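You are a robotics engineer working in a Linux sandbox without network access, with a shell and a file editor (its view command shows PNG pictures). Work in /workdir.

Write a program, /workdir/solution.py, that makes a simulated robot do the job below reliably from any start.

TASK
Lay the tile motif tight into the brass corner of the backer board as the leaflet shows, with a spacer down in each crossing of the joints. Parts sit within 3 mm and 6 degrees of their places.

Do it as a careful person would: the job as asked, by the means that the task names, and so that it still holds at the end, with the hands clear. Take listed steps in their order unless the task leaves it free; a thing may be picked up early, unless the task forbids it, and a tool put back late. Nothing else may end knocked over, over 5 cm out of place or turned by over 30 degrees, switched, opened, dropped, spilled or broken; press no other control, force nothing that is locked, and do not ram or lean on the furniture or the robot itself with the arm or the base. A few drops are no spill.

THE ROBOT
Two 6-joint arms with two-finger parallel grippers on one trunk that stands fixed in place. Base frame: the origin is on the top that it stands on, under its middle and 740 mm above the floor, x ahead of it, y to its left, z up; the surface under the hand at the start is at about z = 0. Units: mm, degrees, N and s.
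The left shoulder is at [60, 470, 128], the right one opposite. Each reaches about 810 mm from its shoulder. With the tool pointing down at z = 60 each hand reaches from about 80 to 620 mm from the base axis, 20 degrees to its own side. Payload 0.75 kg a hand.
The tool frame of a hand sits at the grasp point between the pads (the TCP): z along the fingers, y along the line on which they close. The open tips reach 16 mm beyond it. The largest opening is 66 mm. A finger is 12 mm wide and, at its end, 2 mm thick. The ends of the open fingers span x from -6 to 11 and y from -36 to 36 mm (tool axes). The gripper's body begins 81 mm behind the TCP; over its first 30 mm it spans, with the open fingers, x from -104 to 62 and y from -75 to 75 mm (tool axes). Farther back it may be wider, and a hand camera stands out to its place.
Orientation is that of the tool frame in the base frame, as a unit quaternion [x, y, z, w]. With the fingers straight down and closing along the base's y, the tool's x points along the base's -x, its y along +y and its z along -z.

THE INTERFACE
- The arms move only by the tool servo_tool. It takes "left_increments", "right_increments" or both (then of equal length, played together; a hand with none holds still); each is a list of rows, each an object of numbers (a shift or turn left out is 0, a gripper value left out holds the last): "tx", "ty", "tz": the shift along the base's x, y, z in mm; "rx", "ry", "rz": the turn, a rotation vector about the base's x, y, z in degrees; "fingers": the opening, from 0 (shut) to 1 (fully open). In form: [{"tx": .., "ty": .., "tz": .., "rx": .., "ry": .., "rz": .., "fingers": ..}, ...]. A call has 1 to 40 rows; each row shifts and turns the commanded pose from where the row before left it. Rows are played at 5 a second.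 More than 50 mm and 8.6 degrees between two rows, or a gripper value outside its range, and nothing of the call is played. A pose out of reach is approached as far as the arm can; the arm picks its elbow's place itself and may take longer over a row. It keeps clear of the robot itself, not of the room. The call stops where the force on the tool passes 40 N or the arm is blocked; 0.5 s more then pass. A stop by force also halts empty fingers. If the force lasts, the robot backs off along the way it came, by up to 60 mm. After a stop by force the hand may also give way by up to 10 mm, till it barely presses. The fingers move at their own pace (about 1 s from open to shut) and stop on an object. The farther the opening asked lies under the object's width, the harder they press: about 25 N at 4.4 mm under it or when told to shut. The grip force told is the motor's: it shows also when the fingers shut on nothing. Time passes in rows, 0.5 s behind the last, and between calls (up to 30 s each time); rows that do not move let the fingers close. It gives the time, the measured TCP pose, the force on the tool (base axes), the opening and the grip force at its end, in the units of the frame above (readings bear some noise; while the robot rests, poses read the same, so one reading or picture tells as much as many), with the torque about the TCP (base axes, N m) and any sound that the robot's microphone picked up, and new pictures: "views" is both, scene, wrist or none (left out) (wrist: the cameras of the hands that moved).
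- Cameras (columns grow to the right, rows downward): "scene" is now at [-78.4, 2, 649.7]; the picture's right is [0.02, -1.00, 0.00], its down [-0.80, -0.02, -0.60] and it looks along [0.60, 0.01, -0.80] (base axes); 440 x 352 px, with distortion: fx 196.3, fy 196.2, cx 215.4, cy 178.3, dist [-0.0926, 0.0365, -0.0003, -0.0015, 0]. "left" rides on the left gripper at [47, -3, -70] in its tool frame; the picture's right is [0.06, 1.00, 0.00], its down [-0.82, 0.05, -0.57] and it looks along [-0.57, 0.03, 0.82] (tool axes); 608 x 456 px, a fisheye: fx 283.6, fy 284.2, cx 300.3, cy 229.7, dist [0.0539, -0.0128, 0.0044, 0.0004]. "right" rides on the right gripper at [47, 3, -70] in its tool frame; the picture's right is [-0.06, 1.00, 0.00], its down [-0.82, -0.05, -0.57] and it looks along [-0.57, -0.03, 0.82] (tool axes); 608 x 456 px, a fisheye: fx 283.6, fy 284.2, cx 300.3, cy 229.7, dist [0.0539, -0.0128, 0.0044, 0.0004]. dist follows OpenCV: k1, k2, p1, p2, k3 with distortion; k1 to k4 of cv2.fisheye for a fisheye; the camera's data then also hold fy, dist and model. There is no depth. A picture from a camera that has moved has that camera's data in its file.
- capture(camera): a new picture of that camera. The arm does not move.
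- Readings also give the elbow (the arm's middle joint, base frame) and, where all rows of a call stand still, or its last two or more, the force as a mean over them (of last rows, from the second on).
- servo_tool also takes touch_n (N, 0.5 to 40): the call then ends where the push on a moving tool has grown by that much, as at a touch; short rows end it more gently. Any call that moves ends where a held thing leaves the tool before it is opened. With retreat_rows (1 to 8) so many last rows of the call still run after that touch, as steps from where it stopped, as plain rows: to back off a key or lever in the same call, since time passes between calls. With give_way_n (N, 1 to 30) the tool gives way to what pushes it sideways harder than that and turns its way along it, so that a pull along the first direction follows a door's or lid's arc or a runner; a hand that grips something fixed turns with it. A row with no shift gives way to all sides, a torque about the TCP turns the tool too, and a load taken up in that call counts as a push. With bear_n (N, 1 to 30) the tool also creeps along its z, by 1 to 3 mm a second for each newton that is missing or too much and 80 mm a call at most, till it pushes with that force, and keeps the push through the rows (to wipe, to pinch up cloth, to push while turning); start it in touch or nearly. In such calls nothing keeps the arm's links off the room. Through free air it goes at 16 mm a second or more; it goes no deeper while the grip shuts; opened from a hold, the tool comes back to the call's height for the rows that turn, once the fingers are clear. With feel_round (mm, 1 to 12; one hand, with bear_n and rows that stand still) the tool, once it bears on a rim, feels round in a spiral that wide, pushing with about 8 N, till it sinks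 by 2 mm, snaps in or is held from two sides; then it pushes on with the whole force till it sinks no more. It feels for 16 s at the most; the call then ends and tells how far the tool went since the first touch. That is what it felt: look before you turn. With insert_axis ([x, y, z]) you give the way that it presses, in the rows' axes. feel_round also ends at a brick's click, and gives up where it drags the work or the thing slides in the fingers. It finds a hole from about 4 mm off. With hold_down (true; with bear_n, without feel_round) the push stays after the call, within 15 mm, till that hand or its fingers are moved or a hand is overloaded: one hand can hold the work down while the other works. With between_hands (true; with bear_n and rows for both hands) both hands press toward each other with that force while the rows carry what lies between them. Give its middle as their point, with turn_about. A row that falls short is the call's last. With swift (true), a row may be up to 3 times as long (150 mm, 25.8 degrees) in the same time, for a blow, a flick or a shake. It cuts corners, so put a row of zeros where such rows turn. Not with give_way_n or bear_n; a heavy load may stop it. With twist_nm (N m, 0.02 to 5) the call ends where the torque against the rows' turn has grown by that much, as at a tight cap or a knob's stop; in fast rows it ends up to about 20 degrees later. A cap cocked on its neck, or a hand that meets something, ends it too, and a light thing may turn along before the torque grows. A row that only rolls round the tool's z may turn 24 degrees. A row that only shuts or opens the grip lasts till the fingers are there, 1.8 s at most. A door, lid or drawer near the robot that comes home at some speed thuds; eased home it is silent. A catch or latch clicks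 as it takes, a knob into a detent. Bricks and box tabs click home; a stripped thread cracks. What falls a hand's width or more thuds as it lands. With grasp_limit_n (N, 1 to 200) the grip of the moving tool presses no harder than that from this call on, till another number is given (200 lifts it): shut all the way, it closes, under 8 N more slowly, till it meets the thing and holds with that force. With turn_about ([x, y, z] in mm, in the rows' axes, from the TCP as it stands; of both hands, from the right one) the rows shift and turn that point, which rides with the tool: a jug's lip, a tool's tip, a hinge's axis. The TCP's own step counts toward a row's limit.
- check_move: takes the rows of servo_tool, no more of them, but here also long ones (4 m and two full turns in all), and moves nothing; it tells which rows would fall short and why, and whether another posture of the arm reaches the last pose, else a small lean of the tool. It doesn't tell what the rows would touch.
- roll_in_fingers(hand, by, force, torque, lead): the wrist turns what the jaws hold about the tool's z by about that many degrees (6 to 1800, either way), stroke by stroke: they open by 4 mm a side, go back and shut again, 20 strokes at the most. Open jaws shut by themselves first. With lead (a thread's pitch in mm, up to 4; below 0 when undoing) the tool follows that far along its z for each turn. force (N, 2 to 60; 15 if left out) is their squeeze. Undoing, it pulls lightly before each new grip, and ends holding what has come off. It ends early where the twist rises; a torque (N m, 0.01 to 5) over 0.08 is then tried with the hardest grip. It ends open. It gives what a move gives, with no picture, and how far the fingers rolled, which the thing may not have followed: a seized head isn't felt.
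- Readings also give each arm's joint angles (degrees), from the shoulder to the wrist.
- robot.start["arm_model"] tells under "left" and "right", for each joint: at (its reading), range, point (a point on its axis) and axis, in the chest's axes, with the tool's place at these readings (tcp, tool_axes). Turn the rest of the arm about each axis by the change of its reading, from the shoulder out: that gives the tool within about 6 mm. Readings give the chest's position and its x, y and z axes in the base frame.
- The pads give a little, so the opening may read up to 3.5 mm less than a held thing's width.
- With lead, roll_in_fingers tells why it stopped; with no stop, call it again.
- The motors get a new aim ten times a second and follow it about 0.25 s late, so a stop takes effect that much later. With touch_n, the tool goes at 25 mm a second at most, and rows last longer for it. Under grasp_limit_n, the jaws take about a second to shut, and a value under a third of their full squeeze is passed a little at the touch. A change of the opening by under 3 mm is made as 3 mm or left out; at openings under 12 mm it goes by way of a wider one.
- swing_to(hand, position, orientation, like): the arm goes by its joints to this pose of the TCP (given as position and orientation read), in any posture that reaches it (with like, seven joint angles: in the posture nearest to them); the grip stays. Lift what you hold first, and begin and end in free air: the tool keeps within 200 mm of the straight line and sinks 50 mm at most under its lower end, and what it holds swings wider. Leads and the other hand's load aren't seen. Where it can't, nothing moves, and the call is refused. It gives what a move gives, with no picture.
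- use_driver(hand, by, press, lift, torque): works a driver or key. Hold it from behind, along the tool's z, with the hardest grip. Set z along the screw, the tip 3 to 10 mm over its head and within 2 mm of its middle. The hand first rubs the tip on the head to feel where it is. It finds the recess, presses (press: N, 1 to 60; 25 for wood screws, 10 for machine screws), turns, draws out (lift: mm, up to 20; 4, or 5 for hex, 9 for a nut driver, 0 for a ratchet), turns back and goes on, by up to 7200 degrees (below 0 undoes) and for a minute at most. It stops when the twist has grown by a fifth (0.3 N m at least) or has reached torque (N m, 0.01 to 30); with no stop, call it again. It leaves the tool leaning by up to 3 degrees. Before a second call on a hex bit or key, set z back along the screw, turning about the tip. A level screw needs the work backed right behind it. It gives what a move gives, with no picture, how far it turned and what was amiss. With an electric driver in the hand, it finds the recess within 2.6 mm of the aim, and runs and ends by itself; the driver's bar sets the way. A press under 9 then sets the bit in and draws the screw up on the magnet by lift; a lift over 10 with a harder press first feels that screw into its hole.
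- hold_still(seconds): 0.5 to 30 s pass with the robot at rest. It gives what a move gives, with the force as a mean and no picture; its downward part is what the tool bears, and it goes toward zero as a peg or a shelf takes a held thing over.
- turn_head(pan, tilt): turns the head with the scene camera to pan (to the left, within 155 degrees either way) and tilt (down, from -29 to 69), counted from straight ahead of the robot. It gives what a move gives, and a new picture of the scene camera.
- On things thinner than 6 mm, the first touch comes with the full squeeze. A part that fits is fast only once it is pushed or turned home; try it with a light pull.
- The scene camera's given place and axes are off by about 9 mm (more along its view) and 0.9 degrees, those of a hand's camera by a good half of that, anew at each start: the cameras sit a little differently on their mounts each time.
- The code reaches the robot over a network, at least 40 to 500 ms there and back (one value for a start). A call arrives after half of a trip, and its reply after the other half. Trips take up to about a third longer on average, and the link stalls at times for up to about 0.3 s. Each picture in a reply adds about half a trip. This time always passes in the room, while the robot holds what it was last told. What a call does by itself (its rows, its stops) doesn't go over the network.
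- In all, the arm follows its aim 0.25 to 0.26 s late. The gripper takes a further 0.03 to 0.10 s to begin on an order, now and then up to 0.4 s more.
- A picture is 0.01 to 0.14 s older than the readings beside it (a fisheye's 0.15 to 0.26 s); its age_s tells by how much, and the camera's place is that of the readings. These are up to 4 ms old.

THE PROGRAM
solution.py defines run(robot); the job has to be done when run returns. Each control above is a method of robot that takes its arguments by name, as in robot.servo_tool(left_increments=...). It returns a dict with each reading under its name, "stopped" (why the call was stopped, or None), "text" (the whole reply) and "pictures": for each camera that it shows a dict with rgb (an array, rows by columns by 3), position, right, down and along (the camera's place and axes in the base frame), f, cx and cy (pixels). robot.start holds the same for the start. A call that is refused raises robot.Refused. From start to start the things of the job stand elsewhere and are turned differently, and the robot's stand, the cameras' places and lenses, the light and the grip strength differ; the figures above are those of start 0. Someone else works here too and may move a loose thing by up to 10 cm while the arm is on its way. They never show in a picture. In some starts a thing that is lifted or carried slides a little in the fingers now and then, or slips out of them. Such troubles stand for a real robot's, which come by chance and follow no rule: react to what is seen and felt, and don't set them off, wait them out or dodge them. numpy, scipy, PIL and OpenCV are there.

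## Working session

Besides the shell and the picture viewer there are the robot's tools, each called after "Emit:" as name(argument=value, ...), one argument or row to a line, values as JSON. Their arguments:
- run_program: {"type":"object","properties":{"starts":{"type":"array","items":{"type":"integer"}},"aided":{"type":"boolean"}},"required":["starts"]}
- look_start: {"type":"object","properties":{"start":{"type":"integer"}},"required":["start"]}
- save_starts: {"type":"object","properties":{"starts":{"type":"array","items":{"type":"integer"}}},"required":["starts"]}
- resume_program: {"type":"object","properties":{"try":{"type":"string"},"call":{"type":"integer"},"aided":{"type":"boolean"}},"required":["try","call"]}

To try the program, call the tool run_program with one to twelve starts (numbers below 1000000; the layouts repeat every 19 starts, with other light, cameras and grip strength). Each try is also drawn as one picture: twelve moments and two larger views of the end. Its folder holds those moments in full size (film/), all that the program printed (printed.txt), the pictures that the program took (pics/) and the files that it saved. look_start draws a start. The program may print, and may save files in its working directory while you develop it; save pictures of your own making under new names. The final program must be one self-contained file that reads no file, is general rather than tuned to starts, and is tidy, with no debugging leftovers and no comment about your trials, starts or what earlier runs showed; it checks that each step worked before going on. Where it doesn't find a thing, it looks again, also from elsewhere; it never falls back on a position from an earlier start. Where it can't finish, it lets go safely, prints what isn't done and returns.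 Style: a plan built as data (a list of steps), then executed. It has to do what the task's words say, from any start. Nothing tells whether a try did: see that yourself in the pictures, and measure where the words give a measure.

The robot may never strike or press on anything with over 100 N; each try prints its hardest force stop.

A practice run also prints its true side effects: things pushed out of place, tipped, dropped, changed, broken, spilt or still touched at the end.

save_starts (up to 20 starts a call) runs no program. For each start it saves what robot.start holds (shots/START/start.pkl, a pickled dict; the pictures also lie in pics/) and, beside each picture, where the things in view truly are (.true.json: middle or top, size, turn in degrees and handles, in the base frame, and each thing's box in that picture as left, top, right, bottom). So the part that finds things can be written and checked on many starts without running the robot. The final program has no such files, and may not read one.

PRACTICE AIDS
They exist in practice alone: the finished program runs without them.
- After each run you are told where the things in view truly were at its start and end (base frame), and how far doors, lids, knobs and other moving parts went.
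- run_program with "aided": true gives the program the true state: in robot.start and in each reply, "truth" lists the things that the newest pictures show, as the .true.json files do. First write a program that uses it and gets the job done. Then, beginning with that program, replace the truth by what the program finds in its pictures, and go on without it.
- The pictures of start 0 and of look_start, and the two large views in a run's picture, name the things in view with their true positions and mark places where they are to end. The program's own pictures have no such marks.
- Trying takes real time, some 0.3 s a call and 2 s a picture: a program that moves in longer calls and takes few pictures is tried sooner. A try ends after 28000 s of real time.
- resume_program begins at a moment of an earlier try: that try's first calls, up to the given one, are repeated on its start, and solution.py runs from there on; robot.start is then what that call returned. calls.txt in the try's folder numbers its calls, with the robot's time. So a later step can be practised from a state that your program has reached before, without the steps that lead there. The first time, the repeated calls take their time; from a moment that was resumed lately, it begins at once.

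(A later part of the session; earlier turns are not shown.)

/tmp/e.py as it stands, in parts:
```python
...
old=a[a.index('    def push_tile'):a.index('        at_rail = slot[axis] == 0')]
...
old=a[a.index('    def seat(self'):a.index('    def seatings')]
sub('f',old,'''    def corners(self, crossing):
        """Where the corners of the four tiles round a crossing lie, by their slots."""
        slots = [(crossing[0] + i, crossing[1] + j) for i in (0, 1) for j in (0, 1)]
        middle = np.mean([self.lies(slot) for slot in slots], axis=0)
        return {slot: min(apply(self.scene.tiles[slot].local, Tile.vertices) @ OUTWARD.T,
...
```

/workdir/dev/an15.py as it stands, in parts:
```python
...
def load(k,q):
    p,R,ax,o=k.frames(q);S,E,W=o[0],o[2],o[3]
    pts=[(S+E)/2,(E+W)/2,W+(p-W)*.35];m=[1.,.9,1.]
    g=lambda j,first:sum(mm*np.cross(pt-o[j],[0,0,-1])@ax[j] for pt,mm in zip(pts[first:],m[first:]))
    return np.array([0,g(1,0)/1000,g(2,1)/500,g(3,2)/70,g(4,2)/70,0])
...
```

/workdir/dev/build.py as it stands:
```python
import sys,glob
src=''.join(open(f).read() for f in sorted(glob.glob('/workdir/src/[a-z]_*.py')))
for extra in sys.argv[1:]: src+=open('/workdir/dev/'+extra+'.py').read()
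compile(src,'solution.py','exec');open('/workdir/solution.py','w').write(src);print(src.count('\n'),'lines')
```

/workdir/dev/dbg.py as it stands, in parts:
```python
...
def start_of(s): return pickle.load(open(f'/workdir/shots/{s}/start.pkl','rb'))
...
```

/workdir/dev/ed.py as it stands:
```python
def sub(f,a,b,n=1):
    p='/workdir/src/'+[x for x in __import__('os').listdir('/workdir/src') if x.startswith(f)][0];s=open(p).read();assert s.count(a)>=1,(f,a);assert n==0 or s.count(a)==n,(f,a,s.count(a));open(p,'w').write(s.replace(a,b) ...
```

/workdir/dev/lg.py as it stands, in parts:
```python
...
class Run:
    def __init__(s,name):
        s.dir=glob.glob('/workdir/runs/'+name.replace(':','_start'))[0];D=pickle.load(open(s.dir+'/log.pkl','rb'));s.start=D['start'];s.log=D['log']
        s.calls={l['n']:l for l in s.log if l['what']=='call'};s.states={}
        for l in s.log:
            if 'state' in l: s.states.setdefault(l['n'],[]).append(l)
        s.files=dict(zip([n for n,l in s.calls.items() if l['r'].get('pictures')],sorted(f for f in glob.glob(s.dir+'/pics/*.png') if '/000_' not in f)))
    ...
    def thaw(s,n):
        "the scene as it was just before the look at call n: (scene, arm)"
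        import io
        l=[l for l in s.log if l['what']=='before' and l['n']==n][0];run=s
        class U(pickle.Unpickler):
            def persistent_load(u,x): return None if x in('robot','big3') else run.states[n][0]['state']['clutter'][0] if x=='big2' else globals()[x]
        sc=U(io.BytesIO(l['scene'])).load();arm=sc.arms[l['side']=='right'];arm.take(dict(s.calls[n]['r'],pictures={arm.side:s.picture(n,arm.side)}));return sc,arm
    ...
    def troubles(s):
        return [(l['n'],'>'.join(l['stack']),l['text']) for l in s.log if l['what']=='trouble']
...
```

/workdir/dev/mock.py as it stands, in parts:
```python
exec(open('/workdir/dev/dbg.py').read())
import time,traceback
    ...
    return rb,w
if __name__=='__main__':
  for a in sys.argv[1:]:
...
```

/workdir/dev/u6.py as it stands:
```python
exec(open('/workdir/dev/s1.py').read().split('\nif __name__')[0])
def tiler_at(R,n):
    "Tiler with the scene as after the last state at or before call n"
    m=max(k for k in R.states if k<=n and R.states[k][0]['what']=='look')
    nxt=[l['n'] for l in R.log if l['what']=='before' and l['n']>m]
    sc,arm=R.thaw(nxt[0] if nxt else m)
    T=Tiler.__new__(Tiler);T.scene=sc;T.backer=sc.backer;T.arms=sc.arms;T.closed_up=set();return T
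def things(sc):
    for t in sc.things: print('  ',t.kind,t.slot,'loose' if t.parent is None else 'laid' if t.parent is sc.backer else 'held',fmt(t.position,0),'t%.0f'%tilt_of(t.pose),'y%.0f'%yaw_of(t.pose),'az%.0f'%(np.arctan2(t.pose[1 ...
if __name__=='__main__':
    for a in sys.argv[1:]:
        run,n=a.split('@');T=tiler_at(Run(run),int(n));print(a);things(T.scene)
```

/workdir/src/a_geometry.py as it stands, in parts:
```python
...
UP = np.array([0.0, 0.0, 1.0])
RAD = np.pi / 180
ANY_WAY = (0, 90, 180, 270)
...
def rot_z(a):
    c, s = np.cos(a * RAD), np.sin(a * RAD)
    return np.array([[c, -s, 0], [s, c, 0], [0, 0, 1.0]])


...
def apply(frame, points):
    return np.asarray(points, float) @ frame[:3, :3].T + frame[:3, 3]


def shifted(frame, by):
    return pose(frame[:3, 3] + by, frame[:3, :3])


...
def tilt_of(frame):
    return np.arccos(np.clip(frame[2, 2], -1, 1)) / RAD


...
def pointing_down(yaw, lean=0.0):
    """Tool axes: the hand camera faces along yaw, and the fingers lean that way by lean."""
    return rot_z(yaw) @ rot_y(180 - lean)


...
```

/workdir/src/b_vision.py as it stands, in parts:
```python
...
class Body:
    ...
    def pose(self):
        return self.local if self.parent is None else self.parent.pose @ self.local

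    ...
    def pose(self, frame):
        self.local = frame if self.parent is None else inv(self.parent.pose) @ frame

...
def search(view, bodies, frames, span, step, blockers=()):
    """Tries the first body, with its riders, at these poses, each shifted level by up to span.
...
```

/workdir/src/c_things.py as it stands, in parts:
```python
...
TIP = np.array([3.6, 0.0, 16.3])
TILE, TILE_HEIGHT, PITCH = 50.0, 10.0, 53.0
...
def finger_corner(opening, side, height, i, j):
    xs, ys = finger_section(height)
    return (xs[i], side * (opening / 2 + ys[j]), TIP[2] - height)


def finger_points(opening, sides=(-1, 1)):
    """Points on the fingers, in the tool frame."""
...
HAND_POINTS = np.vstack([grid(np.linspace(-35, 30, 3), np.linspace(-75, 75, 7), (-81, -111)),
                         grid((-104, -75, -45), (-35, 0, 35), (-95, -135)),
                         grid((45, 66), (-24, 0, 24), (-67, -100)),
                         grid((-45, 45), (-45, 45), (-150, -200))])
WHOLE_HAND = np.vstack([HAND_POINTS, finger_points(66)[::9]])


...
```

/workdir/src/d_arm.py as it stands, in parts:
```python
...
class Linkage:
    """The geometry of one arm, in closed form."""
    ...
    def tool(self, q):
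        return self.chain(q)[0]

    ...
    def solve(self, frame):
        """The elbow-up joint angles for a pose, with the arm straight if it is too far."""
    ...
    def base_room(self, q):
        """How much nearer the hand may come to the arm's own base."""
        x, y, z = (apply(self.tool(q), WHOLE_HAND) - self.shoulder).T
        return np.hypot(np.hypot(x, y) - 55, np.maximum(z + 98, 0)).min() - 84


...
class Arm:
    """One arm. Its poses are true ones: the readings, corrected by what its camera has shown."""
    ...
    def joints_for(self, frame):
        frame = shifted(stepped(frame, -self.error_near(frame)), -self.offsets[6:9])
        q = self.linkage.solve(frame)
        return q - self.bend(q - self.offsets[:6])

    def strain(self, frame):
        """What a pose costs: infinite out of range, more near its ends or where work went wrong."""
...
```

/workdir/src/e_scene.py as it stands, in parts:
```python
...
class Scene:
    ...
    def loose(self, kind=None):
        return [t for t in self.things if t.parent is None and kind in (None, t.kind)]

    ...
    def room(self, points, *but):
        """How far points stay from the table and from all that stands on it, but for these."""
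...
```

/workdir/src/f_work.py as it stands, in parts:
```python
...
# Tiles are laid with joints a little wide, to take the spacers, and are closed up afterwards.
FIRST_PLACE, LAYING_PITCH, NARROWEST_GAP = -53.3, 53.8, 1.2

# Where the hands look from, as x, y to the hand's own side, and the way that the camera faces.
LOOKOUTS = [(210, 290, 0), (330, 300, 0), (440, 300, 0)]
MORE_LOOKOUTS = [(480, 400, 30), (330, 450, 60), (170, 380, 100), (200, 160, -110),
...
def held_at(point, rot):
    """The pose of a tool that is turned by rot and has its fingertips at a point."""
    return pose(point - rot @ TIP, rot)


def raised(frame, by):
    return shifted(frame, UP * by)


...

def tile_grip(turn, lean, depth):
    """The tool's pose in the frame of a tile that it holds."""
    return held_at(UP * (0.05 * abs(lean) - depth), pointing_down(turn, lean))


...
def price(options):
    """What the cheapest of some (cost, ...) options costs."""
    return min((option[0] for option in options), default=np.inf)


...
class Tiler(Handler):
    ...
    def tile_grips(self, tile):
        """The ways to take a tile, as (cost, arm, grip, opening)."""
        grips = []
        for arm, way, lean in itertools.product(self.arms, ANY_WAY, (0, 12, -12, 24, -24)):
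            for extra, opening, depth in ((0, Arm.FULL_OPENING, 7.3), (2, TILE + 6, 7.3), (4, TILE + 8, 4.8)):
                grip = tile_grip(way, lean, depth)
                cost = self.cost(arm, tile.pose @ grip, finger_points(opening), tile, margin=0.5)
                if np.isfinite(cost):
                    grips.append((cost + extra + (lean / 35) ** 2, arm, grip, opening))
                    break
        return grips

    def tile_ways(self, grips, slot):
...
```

View /workdir/view/a.png

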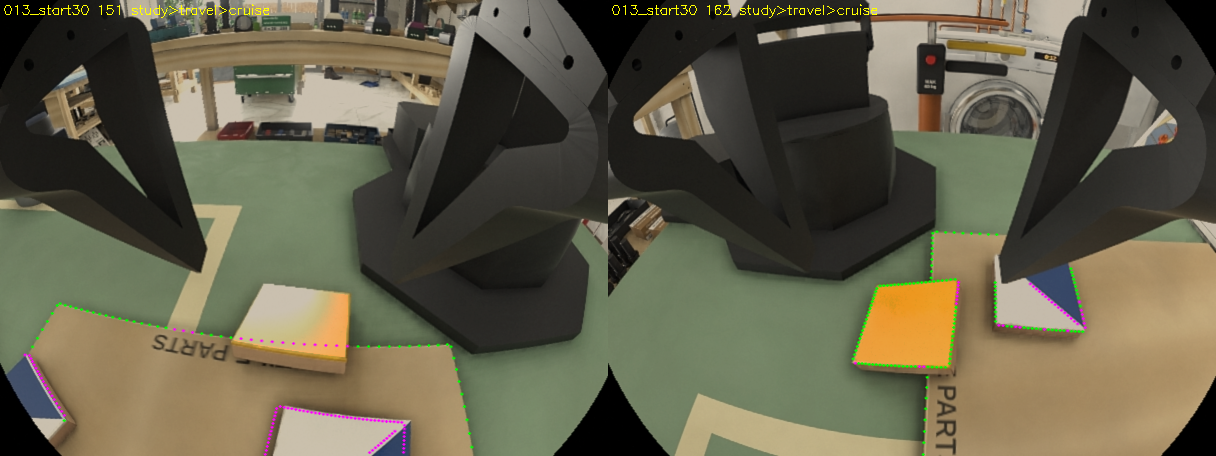

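```bash
cd /workdir && cat > dev/w1.py <<'EOF'
exec(open('/workdir/dev/u6.py').read().split('\nif __name__')[0])
run,n=sys.argv[1].split('@');T=tiler_at(Run(run),int(n));sc=T.scene
t=[t for t in sc.loose() if t.kind==sys.argv[2]][int(sys.argv[3]) if len(sys.argv)>3 else 0];print(fmt(t.position),tilt_of(t.pose))
for arm in T.arms[:1]:
  for way in ANY_WAY:
    for lean in (-36,-24,-12,0,12,24,36):
        f=t.pose@tile_grip(way,lean,7.3);q=arm.joints_for(f);q2=arm.joints_for(raised(f,40))
        print(way,lean,fmt(q,0),'room',fmt(arm.linkage.room(q),0),'base %.0f %.0f'%(arm.linkage.base_room(q),arm.linkage.base_room(q2)),'body %.0f'%sc.room(apply(f,HAND_POINTS)),'tips',fmt([sc.room(np.vstack([apply(raised(f,z),finger_points(o)) for z in(0,10)]),t) for o in(66,56)]),'%.1f'%arm.strain(f))
print(arm.linkage.limits, arm.robot)
EOF
python3 dev/w1.py 013:30@162 yellow
```

```text
(151.7 331.4 17.2) 20.803169629371435
0 -36 (86 7 139 -25 73 10) room (82 56 32 143 46 158) base 1 8 body 22 tips (-3.0 -1.2) 0.9
0 -24 (86 -4 146 -27 64 10) room (82 67 25 141 52 158) base -5 2 body 51 tips (-2.7 -0.9) inf
0 -12 (85 -14 153 -29 55 8) room (83 77 18 139 43 160) base -10 -4 body 65 tips (-2.3 -0.5) inf
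0 0 (82 -26 161 -30 46 5) room (86 71 10 138 34 163) base -24 -9 body 74 tips (-1.9 -0.1) inf
0 12 (75 -38 168 -26 36 -7) room (93 59 3 142 24 161) base -41 -15 body 68 tips (-2.2 -0.4) inf
0 24 (54 -49 174 3 27 -52) room (114 48 -3 165 15 116) base -55 -20 body 52 tips (-2.6 -0.8) inf
0 36 (10 -47 178 56 44 -136) room (158 50 -7 112 32 32) base -66 -34 body 34 tips (-2.8 -1.1) inf
90 -36 (44 -11 146 9 59 29) room (124 74 25 159 47 139) base -7 0 body 74 tips (1.0 1.6) inf
90 -24 (52 -19 152 2 52 42) room (116 78 19 166 40 126) base -9 -2 body 83 tips (0.7 1.2) inf
90 -12 (64 -25 157 -12 46 64) room (104 72 14 156 34 104) base -19 -3 body 83 tips (0.6 1.1) inf
90 0 (81 -27 161 -30 46 93) room (87 70 10 138 34 75) base -30 -3 body 66 tips (0.9 1.3) inf
90 12 (99 -23 164 -45 52 122) room (69 74 7 123 40 46) base -39 -11 body 47 tips (2.5 2.8) inf
90 24 (114 -12 165 -52 60 146) room (54 75 6 116 48 22) base -48 -26 body 26 tips (4.1 4.4) inf
90 36 (126 3 164 -55 66 164) room (42 60 7 113 53 4) base -65 -37 body 5 tips (5.3 5.8) inf
180 -36 (3 -44 178 57 46 35) room (165 53 -7 111 34 133) base -69 -42 body 27 tips (-2.8 -1.1) inf
180 -24 (48 -51 175 10 28 117) room (120 46 -4 158 16 51) base -58 -19 body 54 tips (-2.6 -0.8) inf
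180 -12 (73 -40 169 -25 36 170) room (95 57 2 143 24 -2) base -46 -15 body 67 tips (-2.2 -0.4) inf
180 0 (82 -28 162 -30 46 -176) room (86 69 9 138 34 -8) base -30 -11 body 74 tips (-1.9 -0.1) inf
180 12 (85 -16 155 -29 56 -172) room (83 79 16 139 44 -4) base -12 -6 body 65 tips (-2.3 -0.5) inf
180 24 (86 -5 147 -27 65 -171) room (82 68 24 141 53 -3) base -7 -1 body 49 tips (-2.7 -0.9) inf
180 36 (86 5 140 -25 74 -170) room (82 58 31 143 45 -2) base -2 4 body 31 tips (-3.0 -1.2) inf
270 -36 (127 5 163 -54 65 -14) room (41 58 8 114 53 154) base -75 -45 body -18 tips (5.3 5.8) inf
270 -24 (116 -10 165 -52 59 -31) room (52 73 6 116 47 137) base -55 -36 body 14 tips (4.1 4.4) inf
270 -12 (101 -21 164 -45 52 -55) room (67 76 7 123 40 113) base -43 -16 body 46 tips (2.5 2.8) inf
270 0 (83 -26 162 -30 47 -84) room (85 71 9 138 35 84) base -33 -9 body 76 tips (0.9 1.3) inf
270 12 (67 -25 157 -12 47 -114) room (101 72 14 156 35 54) base -26 -2 body 74 tips (0.6 1.1) inf
270 24 (54 -20 153 2 52 -136) room (114 77 18 166 40 32) base -18 -2 body 69 tips (0.7 1.2) inf
270 36 (45 -12 147 10 59 -150) room (123 75 24 158 47 18) base -10 -1 body 54 tips (1.0 1.6) inf
[[-168.00  168.00]
 [ -97.00   63.00]
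 [  36.00  171.00]
 [-168.00  168.00]
 [  12.00  119.00]
 [-168.00  168.00]] None
```

```bash
cd /workdir && grep -l "011" dev/*.py; ls runs | grep 011; cat dev/v0.py | head -60; python3 dev/lg.py tb 010 | grep -E "^(9|11) " | cut -c1-260
```

```text
011_start0
011_start11
011_start9
import numpy as np, cv2, pickle, json
from scipy.spatial.transform import Rotation as Rot
from scipy.optimize import least_squares
np.set_printoptions(precision=2,suppress=True,linewidth=200)
def T_(R=None,t=(0,0,0)):
    T=np.eye(4)
    if R is not None:T[:3,:3]=R
    T[:3,3]=t;return T
def Rz(a): return Rot.from_euler('z',a,degrees=True).as_matrix()
def tw(v): return T_(Rot.from_rotvec(v[3:6],degrees=True).as_matrix(),v[:3])
def untw(T): return np.r_[T[:3,3],Rot.from_matrix(T[:3,:3]).as_rotvec(degrees=True)]
def ap(T,P): return np.asarray(P,float)@T[:3,:3].T+T[:3,3]
inv=np.linalg.inv
class Cam:
    def __init__(s,p):
        s.rgb=p['rgb'];s.f=np.array([p['f'],p['fy']]);s.c=np.array([p['cx'],p['cy']]);s.k=np.array(p['dist']);s.fish=p['model']=='fisheye'
        s.T=T_(Rot.from_matrix(np.array([p['right'],p['down'],p['along']]).T).as_matrix(),p['position'])
    def pc(s,P):
        P=np.asarray(P,float);r=np.hypot(P[...,0],P[...,1])+1e-12;k=s.k
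        if s.fish:
            th=np.arctan2(r,P[...,2]);t2=th*th
            return P[...,:2]*(th*(1+t2*(k[0]+t2*(k[1]+t2*(k[2]+t2*k[3]))))/r)[...,None]*s.f+s.c
        x=P[...,0]/P[...,2];y=P[...,1]/P[...,2];r2=x*x+y*y;g=1+r2*(k[0]+r2*(k[1]+r2*k[4]))
        return np.stack([x*g+2*k[2]*x*y+k[3]*(r2+2*x*x),y*g+k[2]*(r2+2*y*y)+2*k[3]*x*y],-1)*s.f+s.c
    def proj(s,P,T=None): return s.pc(ap(inv(s.T if T is None else T),P))
    def rays(s,uv):
        d=(np.asarray(uv,float)-s.c)/s.f;rd=np.linalg.norm(d,axis=-1)+1e-12;th=rd.copy();k=s.k
        for i in range(10):
            t2=th*th;th=rd/(1+t2*(k[0]+t2*(k[1]+t2*(k[2]+t2*k[3]))))
        return np.concatenate([d*(np.sin(th)/rd)[...,None],np.cos(th)[...,None]],-1)
    def ortho(s,F,x0,x1,y0,y1,res=1.,T=None):
        X,Y=np.meshgrid(np.arange(x0,x1,res),np.arange(y1,y0,-res))
        uv=s.proj(ap(F,np.stack([X,Y,0*X],-1)),T).astype('float32')
        return cv2.remap(s.rgb,uv[...,0],uv[...,1],cv2.INTER_CUBIC)
def show(name,im): cv2.imwrite('/workdir/view/'+name+'.png',np.ascontiguousarray(im[...,::-1]))
11 37 lay_tile (0, 1)>place_tile (0, 1)>take_tile>close_on the left arm stopped short: stopped in row 6 (left hand): the held thing left the tool; the commanded pose is now the measured one
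11 138 lay_tile (1, 1)>place_tile (1, 1)>take_tile the left arm stopped short: out of reach
11 150 lay_tile (1, 1)>place_tile (1, 1)>take_tile>travel>cruise the left arm stopped short: out of reach
11 163 lay_tile (1, 1)>place_tile (1, 1)>take_tile the left arm stopped short: out of reach
11 175 lay_tile (1, 1)>place_tile (1, 1)>take_tile>travel>cruise the left arm stopped short: out of reach
11 187 lay_tile (1, 1)>place_tile (1, 1)>take_tile>travel>cruise the left arm stopped short: out of reach
9 251 set_spacer (0, 1)>fetch_spacer (0, 1)>take_spacer>travel>cruise the right arm stopped short: stopped in row 16 (right hand): the arm was blocked (arm near the robot's body); the commanded pose is now the measured one
9 262 set_spacer (0, 1)>fetch_spacer (0, 1)>take_spacer>travel>cruise the right arm stopped short: out of reach
9 285 set_spacer (1, 0)>fetch_spacer (1, 0)>take_spacer the right arm stopped short: out of reach
9 297 set_spacer (1, 0)>fetch_spacer (1, 0)>take_spacer>travel>cruise the right arm stopped short: out of reach
9 308 set_spacer (1, 0)>fetch_spacer (1, 0)>take_spacer>travel>cruise the right arm stopped short: out of reach
9 319 set_spacer (1, 0)>fetch_spacer (1, 0)>take_spacer>travel>cruise the right arm stopped short: out of reach
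9 330 set_spacer (1, 0)>fetch_spacer (1, 0)>take_spacer>travel>cruise the right arm stopped short: out of reach
```

```bash
cd /workdir && cat > dev/w2.py <<'EOF'
exec(open('/workdir/dev/dbg.py').read())
import re,collections
D=[]
for d in sorted(glob.glob('/workdir/runs/011_start*')):
    st=start_of(int(d.split('start')[1]))
    for side,mids,text in pickle.load(open(d+'/log.pkl','rb')):
        D.append((Linkage(st,side),mids,text))
if __name__=='__main__':
    c=collections.Counter(re.sub(r'[-\d.]+','#',t) for _,_,t in D)
    for k,v in c.most_common(12): print(v,k[:400])
    for L,m,t in D[:8]: print(round(L.base_room(L.solve(m[-1]))),t[:300])
EOF
python3 dev/w2.py
```

```text
1130 every row is in reach
88 right hand would fall short: row #, # (row #: the arm would meet the robot's body; short by # mm and # degrees; no clear posture reaches the last pose from here)
85 left hand would fall short: row #, # (row #: the arm would meet the robot's body; short by # mm and # degrees; no clear posture reaches the last pose from here)
73 left hand would fall short: row # (row #: the arm would meet the robot's body; short by # mm and # degrees; no clear posture reaches the last pose from here)
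71 right hand would fall short: row # (row #: the arm would meet the robot's body; short by # mm and # degrees; no clear posture reaches the last pose from here)
63 right hand would fall short: row # (row #: the arm would meet the robot's body; short by # mm and # degrees; no clear posture reaches the last pose from here; it does with the tool turned by [#, #, #] degrees about the base axes)
42 left hand would fall short: row # (row #: the arm would meet the robot's body; short by # mm and # degrees; no clear posture reaches the last pose from here; it does with the tool turned by [#, #, #] degrees about the base axes)
2 right hand would fall short: row #, #, # (row #: the arm would meet the robot's body; short by # mm and # degrees; no clear posture reaches the last pose from here)
2 left hand would fall short: row #, #, # (row #: the arm would meet the robot's body; short by # mm and # degrees; no clear posture reaches the last pose from here)
2 left hand would fall short: row #, # (row #: the arm would meet the robot's body; short by # mm and # degrees; no clear posture reaches the last pose from here; it does with the tool turned by [#, #, #] degrees about the base axes)
1 left hand would fall short: row #, # (row #: the arm would meet the robot's body; short by # mm and # degrees; another posture of the arm reaches the last pose)
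1 right hand would fall short: row #, # (row #: the arm would meet the robot's body; short by # mm and # degrees; no clear posture reaches the last pose from here; it does with the tool turned by [#, #, #] degrees about the base axes)
78 every row is in reach
-5 every row is in reach
73 every row is in reach
61 every row is in reach
-38 left hand would fall short: row 6 (row 6: the arm would meet the robot's body; short by 34.0 mm and 3.0 degrees; no clear posture reaches the last pose from here)
12 every row is in reach
13 every row is in reach
27 every row is in reach
```

```bash
cd /workdir && cat > dev/w3.py <<'EOF'
exec(open('/workdir/dev/w2.py').read().split('\nif __name__')[0])
rows=[]
for L,m,t in D:
    q=L.solve(m[-1]);P=apply(L.tool(q),WHOLE_HAND)-L.shoulder;d=np.hypot(np.hypot(P[:,0],P[:,1])-55,np.maximum(P[:,2]+98,0))-84;i=d.argmin()
    sh=re.search(r'short by ([\d.]+)',t);bad='short' in t
    rows.append((d[i],bad,float(sh.group(1)) if bad and 'row 6 (' in t else np.nan,i,*WHOLE_HAND[i],P[i,2]+128,np.arctan2(P[i,1],P[i,0])/RAD*-L.sign))
A=np.array(rows,float)
for a in range(-30,20,4):
    s=(A[:,0]>=a)&(A[:,0]<a+4);f=s&(A[:,6]>-66)
    print(a,s.sum(),'bad',A[s,1].sum(),'| finger-limited',f.sum(),'bad',A[f,1].sum())
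for r in A[(A[:,0]>-22)&(A[:,0]<4)&(A[:,6]>-66)&(A[:,7]<45)][:50]: print(fmt(r,0) if 'fmt' in dir() else np.round(r))
EOF
python3 dev/w3.py
```

```text
-30 35 bad 26.0 | finger-limited 21 bad 20.0
-26 22 bad 15.0 | finger-limited 13 bad 13.0
-22 36 bad 25.0 | finger-limited 27 bad 23.0
-18 30 bad 18.0 | finger-limited 20 bad 15.0
-14 33 bad 6.0 | finger-limited 19 bad 6.0
-10 40 bad 7.0 | finger-limited 32 bad 5.0
-6 43 bad 3.0 | finger-limited 27 bad 3.0
-2 43 bad 2.0 | finger-limited 31 bad 2.0
2 34 bad 1.0 | finger-limited 22 bad 1.0
6 32 bad 1.0 | finger-limited 17 bad 1.0
10 28 bad 0.0 | finger-limited 20 bad 0.0
14 39 bad 0.0 | finger-limited 23 bad 0.0
18 36 bad 2.0 | finger-limited 24 bad 2.0
[ -5.00   0.00    nan  94.00  14.00 -45.00  -9.00  41.00  13.00]
[  3.00   0.00    nan  87.00  10.00  38.00   7.00  37.00   3.00]
[-21.00   1.00  16.00  91.00  -9.00  43.00  -4.00  43.00 -35.00]
[-10.00   0.00    nan  81.00   5.00  33.00  16.00  39.00 -47.00]
[-8.00  0.00   nan 81.00  5.00 33.00 16.00 43.00 -1.00]
[-22.00   1.00   3.00  87.00  10.00  38.00   7.00  40.00   9.00]
[-10.00   0.00    nan  80.00  -1.00 -33.00  16.00  36.00 -63.00]
[ -1.00   0.00    nan  94.00  14.00 -45.00  -9.00  37.00 -30.00]
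[ -2.00   0.00    nan  87.00  10.00  38.00   7.00  21.00 -26.00]
[-7.00  0.00   nan 85.00 10.00 34.00 10.00 35.00 33.00]
[-21.00   1.00  26.00  91.00  -9.00  43.00  -4.00  37.00 -42.00]
[-5.00  0.00   nan 81.00  5.00 33.00 16.00 33.00 -2.00]
[-19.00   1.00  15.00  94.00  14.00 -45.00  -9.00  41.00 -48.00]
[  1.00   0.00    nan  91.00  -9.00  43.00  -4.00  29.00 -67.00]
[  4.00   0.00    nan  81.00   5.00  33.00  16.00  39.00 -72.00]
[ -8.00   0.00    nan  92.00  13.00 -35.00  -4.00  37.00 -61.00]
[-20.00   1.00   8.00  91.00  -9.00  43.00  -4.00  29.00  -8.00]
[-15.00   1.00  12.00  91.00  -9.00  43.00  -4.00  44.00 -27.00]
[-20.00   0.00    nan  87.00  10.00  38.00   7.00  25.00 -13.00]
[-14.00   1.00  12.00  94.00  14.00 -45.00  -9.00  41.00 -36.00]
[-16.00   0.00    nan  92.00  13.00 -35.00  -4.00  40.00 -53.00]
[ -7.00   0.00    nan  87.00  10.00  38.00   7.00  24.00 -74.00]
[-0.00  0.00   nan 91.00 -9.00 43.00 -4.00 45.00  7.00]
[-18.00   1.00   8.00  91.00  -9.00  43.00  -4.00  43.00 -31.00]
[-10.00   0.00    nan  80.00  -1.00 -33.00  16.00  43.00 -83.00]
```

```bash
cd /workdir && cat > dev/w4.py <<'EOF'
exec(open('/workdir/dev/w2.py').read().split('\nif __name__')[0])
from scipy.optimize import minimize
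fp=np.array([finger_corner(66,s,h,i,j) for s in(-1,1) for h in(0,12,25,44,62,86) for i in(0,1) for j in(0,1)])
F=[];Y=[];Q=[]
for L,m,t in D:
    q=L.solve(m[-1]);F.append(shifted(L.tool(q),-L.shoulder*(1,1,0)));Y.append('short' in t);Q.append(q)
F=np.array(F);Y=np.array(Y);Q=np.array(Q);old=np.array([L.base_room(q) for (L,_,_),q in zip(D,Q)])
keep=(old>-70)&(old<40);F,Y,Q,old=F[keep],Y[keep],Q[keep],old[keep]
def P(pts): return np.einsum('nij,pj->npi',F[:,:3,:3],pts)+F[:,None,:3,3]
def loss(d): return np.logaddexp(0,np.where(Y,d,-d)/3).mean()
def rep(name,f,x0):
    r=minimize(lambda x:loss(f(x)),x0,method='Powell');d=f(r.x);print(name,np.round(r.x),'loss %.3f'%r.fun,'wrong',int((Y!=(d<0)).sum()),'bad above 4:',int((Y&(d>4)).sum()),'good below -4:',int((~Y&(d<-4)).sum()));return d
def cyl(p,r,z,cx=0): return np.hypot(np.maximum(np.hypot(p[...,0]-cx,p[...,1])-r,0),np.maximum(p[...,2]-z,0))
Pw,Pf,Ph=P(WHOLE_HAND),P(fp),P(HAND_POINTS)
rep('old',lambda x:old+x[0],[10.])
rep('one',lambda x:cyl(Pw,x[0],x[1]).min(1)-x[2],[55,30,70.])
rep('fingers',lambda x:cyl(Pf,x[0],x[1]).min(1)-x[2],[55,30,70.])
rep('two',lambda x:np.minimum(cyl(Pf,x[0],x[1]).min(1)-x[2],cyl(Ph,x[0],x[1]).min(1)-x[3]),[55,30,70.,50])
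rep('two+',lambda x:np.minimum(cyl(Pf,x[0],x[1],x[4]).min(1)-x[2],cyl(Ph,x[0],x[1],x[4]).min(1)-x[3]),[55,30,70.,50,0])
def box(p,a,b,z,cx=0): return np.linalg.norm(np.maximum(np.stack([abs(p[...,0]-cx)-a,abs(p[...,1])-b,p[...,2]-z],-1),0),axis=-1)
rep('box',lambda x:np.minimum(box(Pf,*x[:3]).min(1)-x[3],box(Ph,*x[:3]).min(1)-x[4]),[55,55,30,70.,50])
def spheres(x):
    pts=np.array([[x[3],x[4],x[5]],[x[3],-x[4],x[5]]]);pts2=np.array([[x[6],x[7],x[8]],[x[6],-x[7],x[8]]])
    return np.minimum(cyl(P(pts),x[0],x[1]).min(1)-x[2],cyl(P(pts2),x[0],x[1]).min(1)-x[9])
rep('spheres',spheres,[55,30,80.,0,33,0,0,50,-60,80])
rep('two obstacles',lambda x:np.minimum(cyl(Pf,x[0],x[1]).min(1)-x[2],cyl(Pf,x[3],x[4]).min(1)-x[2]),[90,20,30.,60,100])
print(len(Y),Y.sum())
EOF
python3 dev/w4.py
```

```text
old [ 16.00] loss 0.321 wrong 74 bad above 4: 23 good below -4: 20
one [-757.00 -657.00 1122.00] loss 0.240 wrong 76 bad above 4: 28 good below -4: 21
fingers [  10.00   13.00  117.00] loss 0.339 wrong 67 bad above 4: 24 good below -4: 10
two [ -8.00  -2.00 137.00 120.00] loss 0.176 wrong 52 bad above 4: 15 good below -4: 12
two+ [-12.00  -4.00 139.00 121.00   3.00] loss 0.175 wrong 52 bad above 4: 14 good below -4: 12
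box [   9.00    5.00   12.00  115.00   98.00] loss 0.175 wrong 51 bad above 4: 15 good below -4: 12
spheres [ -77.00  -35.00  245.00   -0.00   30.00  -33.00  -19.00    0.00 -167.00  296.00] loss 0.151 wrong 54 bad above 4: 19 good below -4: 11
two obstacles [ 101.00   63.00   17.00   19.00  158.00] loss 0.269 wrong 57 bad above 4: 21 good below -4: 11
918 381
```

```bash
cd /workdir && cat >> dev/w4.py <<'EOF'
d=rep('sphere',lambda x:np.minimum(np.linalg.norm(Pf-(0,0,x[2]),axis=-1).min(1)-x[0],np.linalg.norm(Ph-(0,0,x[2]),axis=-1).min(1)-x[1]),[129,112.,0])
for i in np.argsort(np.where(Y,-d,d))[:14]: print(Y[i],round(d[i]),np.round(Q[i]),np.round(F[i,:3,3]),np.round(F[i,:3,2],2))
for a in range(-12,21,4):
    s=(d>=a)&(d<a+4);print(a,s.sum(),Y[s].sum())
EOF
python3 dev/w4.py | tail -25
```

```text
918 381
sphere [ 127.00  109.00    5.00] loss 0.176 wrong 52 bad above 4: 13 good below -4: 11
True 28 [ 81.00 -67.00 153.00 -29.00 114.00 128.00] [  83.00   37.00  156.00] [ 0.38  0.42 -0.83]
True 28 [102.00 -38.00 145.00 -24.00 107.00 -31.00] [  66.00   60.00  163.00] [ 0.49 -0.44 -0.75]
True 27 [-113.00  -71.00  151.00   26.00  114.00   43.00] [  83.00   12.00  159.00] [ 0.48 -0.09 -0.87]
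False -22 [-62.00 -30.00 150.00  20.00  85.00  21.00] [ 98.00  44.00  96.00] [ 0.12 -0.50 -0.86]
True 19 [  40.00  -15.00  159.00  -70.00   12.00 -110.00] [ 225.00  136.00   23.00] [ 0.52  0.18 -0.84]
True 17 [ 29.00 -17.00 158.00  71.00  38.00  76.00] [ 141.00 -211.00   50.00] [ 0.01 -0.67 -0.75]
True 15 [  30.00  -52.00  160.00  -13.00   63.00 -156.00] [124.00 -28.00  75.00] [ 0.24  0.08 -0.97]
True 14 [-109.00  -65.00  155.00   28.00  115.00 -149.00] [ 90.00  -3.00 148.00] [ 0.54 -0.27 -0.80]
True 14 [ -49.00  -48.00  145.00   14.00  111.00 -165.00] [  50.00   12.00  166.00] [-0.13  0.49 -0.86]
True 13 [ -92.00  -40.00  146.00   22.00  106.00 -159.00] [ 72.00 -40.00 158.00] [ 0.39  0.50 -0.78]
False -13 [ 46.00 -39.00 149.00   1.00  90.00  -8.00] [  47.00   57.00  110.00] [-0.25 -0.22 -0.94]
False -11 [  44.00  -36.00  150.00   16.00   75.00 -117.00] [  46.00 -119.00   92.00] [-0.30 -0.09 -0.95]
True 9 [  4.00 -21.00 153.00 -15.00  47.00  73.00] [ 176.00   26.00   31.00] [ 0.03  0.18 -0.98]
False -9 [ 57.00 -55.00 152.00  -3.00  85.00  20.00] [ 51.00 -63.00 112.00] [ 0.02  0.05 -1.00]
-12 25 21
-8 29 24
-4 38 22
0 34 12
4 36 3
8 38 1
12 45 4
16 36 2
20 36 0
```

```bash
cd /workdir && cat dev/ed.py && cat > /tmp/e1.py <<'EOF'
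exec(open('/workdir/dev/ed.py').read())
sub('c','''WHOLE_HAND = np.vstack([HAND_POINTS, finger_points(66)[::9]])
''','''WHOLE_HAND = np.vstack([HAND_POINTS, finger_points(66)[::7]])
''')
sub('d','''        """How much nearer the hand may come to the arm's own base."""
        x, y, z = (apply(self.tool(q), WHOLE_HAND) - self.shoulder).T
        return np.hypot(np.hypot(x, y) - 55, np.maximum(z + 98, 0)).min() - 84
''','''        """How much nearer the hand may come to the foot of its own arm."""
        far = np.linalg.norm(apply(self.tool(q), WHOLE_HAND) - self.shoulder * (1, 1, 0.04), axis=1)
        return min(far[:len(HAND_POINTS)].min() - 111, far[len(HAND_POINTS):].min() - 129)
''')
EOF
python3 /tmp/e1.py && python3 dev/build.py && python3 dev/w1.py 013:30@162 yellow | cut -c1-150 | head -30
```

```text
def sub(f,a,b,n=1):
    p='/workdir/src/'+[x for x in __import__('os').listdir('/workdir/src') if x.startswith(f)][0];s=open(p).read();assert s.count(a)>=1,(f,a);assert n==0 or s.count(a)==n,(f,a,s.count(a));open(p,'w').write(s.replace(a,b))
2221 lines
(151.7 331.4 17.2) 20.803169629371435
0 -36 (86 7 139 -25 73 10) room (82 56 32 143 46 158) base 10 16 body 22 tips (-3.0 -1.2) 0.3
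0 -24 (86 -4 146 -27 64 10) room (82 67 25 141 52 158) base 7 15 body 51 tips (-2.7 -0.9) 0.5
0 -12 (85 -14 153 -29 55 8) room (83 77 18 139 43 160) base 1 12 body 65 tips (-2.3 -0.5) 1.0
0 0 (82 -26 161 -30 46 5) room (86 71 10 138 34 163) base -13 6 body 74 tips (-1.9 -0.1) inf
0 12 (75 -38 168 -26 36 -7) room (93 59 3 142 24 161) base -31 -4 body 68 tips (-2.2 -0.4) inf
0 24 (54 -49 174 3 27 -52) room (114 48 -3 165 15 116) base -48 -20 body 52 tips (-2.6 -0.8) inf
0 36 (10 -47 178 56 44 -136) room (158 50 -7 112 32 32) base -61 -34 body 34 tips (-2.8 -1.1) inf
90 -36 (44 -11 146 9 59 29) room (124 74 25 159 47 139) base 4 16 body 74 tips (1.0 1.6) 0.6
90 -24 (52 -19 152 2 52 42) room (116 78 19 166 40 126) base 2 14 body 83 tips (0.7 1.2) 0.9
90 -12 (64 -25 157 -12 46 64) room (104 72 14 156 34 104) base -6 12 body 83 tips (0.6 1.1) inf
90 0 (81 -27 161 -30 46 93) room (87 70 10 138 34 75) base -12 8 body 66 tips (0.9 1.3) inf
90 12 (99 -23 164 -45 52 122) room (69 74 7 123 40 46) base -17 2 body 47 tips (2.5 2.8) inf
90 24 (114 -12 165 -52 60 146) room (54 75 6 116 48 22) base -28 -4 body 26 tips (4.1 4.4) inf
90 36 (126 3 164 -55 66 164) room (42 60 7 113 53 4) base -43 -12 body 5 tips (5.3 5.8) inf
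180 -36 (3 -44 178 57 46 35) room (165 53 -7 111 34 133) base -59 -29 body 27 tips (-2.8 -1.1) inf
180 -24 (48 -51 175 10 28 117) room (120 46 -4 158 16 51) base -43 -15 body 54 tips (-2.6 -0.8) inf
180 -12 (73 -40 169 -25 36 170) room (95 57 2 143 24 -2) base -25 -7 body 67 tips (-2.2 -0.4) inf
180 0 (82 -28 162 -30 46 -176) room (86 69 9 138 34 -8) base -13 1 body 74 tips (-1.9 -0.1) inf
180 12 (85 -16 155 -29 56 -172) room (83 79 16 139 44 -4) base -5 9 body 65 tips (-2.3 -0.5) inf
180 24 (86 -5 147 -27 65 -171) room (82 68 24 141 53 -3) base 3 15 body 49 tips (-2.7 -0.9) inf
180 36 (86 5 140 -25 74 -170) room (82 58 31 143 45 -2) base 10 17 body 31 tips (-3.0 -1.2) inf
270 -36 (127 5 163 -54 65 -14) room (41 58 8 114 53 154) base -56 -34 body -18 tips (5.3 5.8) inf
270 -24 (116 -10 165 -52 59 -31) room (52 73 6 116 47 137) base -47 -21 body 14 tips (4.1 4.4) inf
270 -12 (101 -21 164 -45 52 -55) room (67 76 7 123 40 113) base -36 -8 body 46 tips (2.5 2.8) inf
270 0 (83 -26 162 -30 47 -84) room (85 71 9 138 35 84) base -24 5 body 76 tips (0.9 1.3) inf
270 12 (67 -25 157 -12 47 -114) room (101 72 14 156 35 54) base -11 10 body 74 tips (0.6 1.1) inf
270 24 (54 -20 153 2 52 -136) room (114 77 18 166 40 32) base -1 14 body 69 tips (0.7 1.2) inf
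270 36 (45 -12 147 10 59 -150) room (123 75 24 158 47 18) base 3 14 body 54 tips (1.0 1.6) 1.1
[[-168.00  168.00]
```

```bash
cd /workdir && cat > /tmp/e2.py <<'EOF'
exec(open('/workdir/dev/ed.py').read())
sub('f','''def tile_grip(turn, lean, depth):
    """The tool's pose in the frame of a tile that it holds."""
    return held_at(UP * (0.05 * abs(lean) - depth), pointing_down(turn, lean))
''','''def tile_grip(turn, lean, depth, aside):
    """The tool's pose in the frame of a tile that it holds."""
    return held_at(rot_z(turn) @ (aside, 0, 0.05 * abs(lean) - depth), pointing_down(turn, lean))
''')
sub('f','''        """The ways to take a tile, as (cost, arm, grip, opening)."""
        grips = []
        for arm, way, lean in itertools.product(self.arms, ANY_WAY, (0, 12, -12, 24, -24)):
            for extra, opening, depth in ((0, Arm.FULL_OPENING, 7.3), (2, TILE + 6, 7.3), (4, TILE + 8, 4.8)):
                grip = tile_grip(way, lean, depth)
                cost = self.cost(arm, tile.pose @ grip, finger_points(opening), tile, margin=0.5)
                if np.isfinite(cost):
                    grips.append((cost + extra + (lean / 35) ** 2, arm, grip, opening))
                    break
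        return grips
''','''        """The ways to take a tile, as (cost, arm, grip, opening): off its middle only if need be."""
        grips = []
        for asides, leans in (([0], (0, 12, -12, 24, -24)), ((12, -12), (0, 12, -12, 24, -24, 34, -34))):
            for arm, way, lean, aside in itertools.product(self.arms, ANY_WAY, leans, asides):
                for extra, opening, depth in TILE_HOLDS:
                    grip = tile_grip(way, lean, depth, aside)
                    cost = self.cost(arm, tile.pose @ grip, finger_points(opening), tile, margin=0.5)
                    if np.isfinite(cost):
                        grips.append((cost + extra + (lean / 35) ** 2 + abs(aside) / 12, arm, grip, opening))
                        break
            if price(grips) < 2:
                break
        return grips
''')
sub('f','''FIRST_PLACE, LAYING_PITCH, NARROWEST_GAP = -53.3, 53.8, 1.2
''','''FIRST_PLACE, LAYING_PITCH, NARROWEST_GAP = -53.3, 53.8, 1.2
# How the fingers come down round a tile, as what it costs, their opening and their depth.
TILE_HOLDS = [(0, Arm.FULL_OPENING, 7.3), (2, TILE + 6, 7.3), (4, TILE + 8, 4.8)]
''')
EOF
python3 /tmp/e2.py && python3 dev/build.py && cat > dev/w5.py <<'EOF'
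exec(open('/workdir/dev/u6.py').read().split('\nif __name__')[0])
import time
run,n=sys.argv[1].split('@');T=tiler_at(Run(run),int(n));sc=T.scene
for t in [t for t in sc.loose() if t.kind==sys.argv[2]]:
  print(fmt(t.position),tilt_of(t.pose));t0=time.time()
  G=T.tile_grips(t);print(time.time()-t0)
  for c,arm,g,o in sorted(G,key=lambda x:x[0])[:6]:
    f=t.pose@g;q=arm.joints_for(f);print('%.1f'%c,arm.side,fmt(apply(g,TIP)),'lean %.0f'%(180-tilt_of(g)),o,'base %.0f'%arm.linkage.base_room(q),'tips %.1f'%sc.room(np.vstack([apply(raised(f,z),finger_points(o)) for z in(0,10)]),t))
EOF
python3 dev/w5.py 013:30@162 yellow
cat > dev/w6.py <<'EOF'
exec(open('/workdir/dev/u6.py').read().split('\nif __name__')[0])
# for each trouble: the thing nearest to the fingertips as believed before, and the nearest true things
for d in sorted(glob.glob('/workdir/runs/%s_start*'%sys.argv[1])):
    R=Run(d.split('/')[-1])
    for n,stack,text in R.troubles():
        if 'no hand' in text: continue
        m=max(l['n'] for l in R.log if l['what']=='before' and l['n']<=n)
        sc,arm=R.thaw(m);tip=apply(arm.pose,TIP);t=min(sc.things,key=lambda t:np.linalg.norm(t.position-tip+(0,0,30)))
        tr=[x for x in R.calls[m]['r'].get('truth',[]) if 'board' not in x['name']]
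        near=sorted(tr,key=lambda x:np.linalg.norm(np.array(x['centre'])-t.position))[:2]
        print(d.split('start')[1],n,m,text[:34],'|',t.kind,fmt(t.position,0),'t%.0f'%tilt_of(t.pose),'|',*[(x['name'][:6],fmt(x['centre'],0),x.get('tilt')) for x in near])
EOF
python3 dev/w6.py 013
```

```text
2226 lines
(151.7 331.4 17.2) 20.803169629371435
0.31395602226257324
1.7 left (0.0 12.0 -6.1) lean 24 66.0 base 12 tips 3.0
2.0 left (0.0 12.0 -6.1) lean 24 66.0 base 9 tips 3.0
2.0 left (0.0 12.0 -6.7) lean 12 66.0 base 4 tips 2.9
2.2 left (0.0 12.0 -5.6) lean 34 66.0 base 14 tips 2.6
2.4 left (0.0 0.0 -6.1) lean 24 66.0 base 2 tips 0.7
3.9 left (0.0 12.0 -5.6) lean 34 66.0 base 12 tips 2.6
19 138 138 a blue tile does not lie as it did | blue (461 178 22) t0 | ('plain ', '(463 181 17)', 0) ('plain ', '(458 307 17)', 0)
19 274 274 a spacer part is not where it was | spacer (372 -232 31) t0 | ('tile s', '(448 -318 29)', 0) ('tile s', '(489 -240 13)', 53)
20 111 108 the left arm stopped short: stoppe | yellow (439 146 22) t0 | ('plain ', '(437 146 17)', 0) ('corner', '(406 33 31)', 0)
20 128 127 the left arm stopped short: stoppe | yellow (437 150 50) t1 | ('plain ', '(436 151 45)', 0) ('corner', '(406 33 31)', 0)
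24 120 119 the left arm stopped short: stoppe | yellow (199 276 48) t16 | ('plain ', '(201 274 44)', 16) ('corner', '(309 343 17)', 0)
25 156 155 the right arm stopped short: stopp | blue (209 -150 62) t1 | ('plain ', '(211 -148 58)', 0) ('tile s', '(314 -173 29)', 0)
25 197 197 a corner part is not where it was | corner (153 263 21) t19 | ('corner', '(100 281 5)', 0) ('corner', '(305 340 17)', 0)
26 284 276 the fingers do not get down round  | spacer (474 -224 9) t44 | ('tile s', '(479 -220 13)', 44) ('corner', '(424 -72 31)', 0)
27 199 199 a teal part is not where it was | teal (361 333 22) t0 | ('plain ', '(409 257 17)', 0) ('corner', '(272 290 17)', 0)
27 286 286 a spacer part is not where it was | spacer (377 -180 24) t0 | ('tile s', '(382 -175 29)', 0) ('tile s', '(428 -94 13)', 44)
28 13 13 a corner part is not where it was | corner (390 229 22) t0 | ('corner', '(364 287 17)', 0) ('plain ', '(301 224 17)', 0)
29 224 214 the fingers do not get down round  | corner (411 370 21) t28 | ('corner', '(406 366 16)', 25) ('tile l', '(565 354 133)', 0)
29 237 237 a corner tile does not lie as it d | corner (411 375 18) t25 | ('corner', '(405 366 16)', 25) ('tile l', '(565 354 133)', 0)
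29 250 250 a corner part is not where it was | corner (411 373 20) t26 | ('corner', '(405 366 16)', 25) ('tile l', '(565 354 133)', 0)
30 109 109 a blue part is not where it was | blue (310 246 22) t0 | ('corner', '(234 203 17)', 0) ('plain ', '(399 275 17)', 0)
30 151 151 a yellow part is not where it was | yellow (153 328 15) t23 | ('plain ', '(150 332 14)', 19) ('corner', '(221 352 17)', 0)
30 206 206 a yellow part is not where it was | yellow (151 330 16) t21 | ('plain ', '(150 332 14)', 19) ('corner', '(221 352 17)', 0)
36 143 143 a corner part is not where it was | corner (389 261 22) t0 | ('corner', '(321 266 17)', 0) ('plain ', '(372 354 14)', 17)
```

```bash
cd /workdir && python3 dev/lg.py tr 013:29 212 262 | grep -v "cruise r.*F([^)]*) $" | cut -c1-150 | grep -E "take_|close_on|study|!!"; python3 dev/lg.py crop 013:29@213,214,237,250 013:27@286 013:26@276
```

```text
214 l take_tile r5 o57.9 g0 F(1 1 3) tip(-375.7 130.2 30.9) B0/0 co/l(-370.7 135.1 12.7) y0.2 t25.2 104/166
215 l take_tile r5 o57.9 g0 F(5 1 -2) 
216 l take_tile r4 o57.9 g0 F(-2 0 1) 
217 l close_on r5 o57.0 g0 F(-11 5 18) 
218 l close_on r4 o57.9 g0 F(-16 6 16) 
219 l close_on r4 o57.3 g0 F(-12 3 11) 
220 l close_on r4 o57.3 g0 F(-7 4 11) 
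221 l close_on r4 o57.0 g0 F(5 1 9) 
222 l close_on r4 o57.3 g0 F(-2 2 13) 
223 l close_on r4 o56.7 g0 F(5 -0 8) 
224 l close_on r4 o57.0 g0 F(-5 4 16) tip(-370.8 138.3 15.6) B0/0 co/l(-370.7 135.1 12.7) y0.2 t25.2 104/166
   !! the fingers do not get down round a corner part
   !! a corner tile does not lie as it did
250 l take_tile r5 o56.1 g0 F(1 2 3) tip(-377.8 128.3 27.1) B0/0 co/b(-53.2 53.4 36.0) y-0.1 t0.0 0/0
   !! a corner part is not where it was
```

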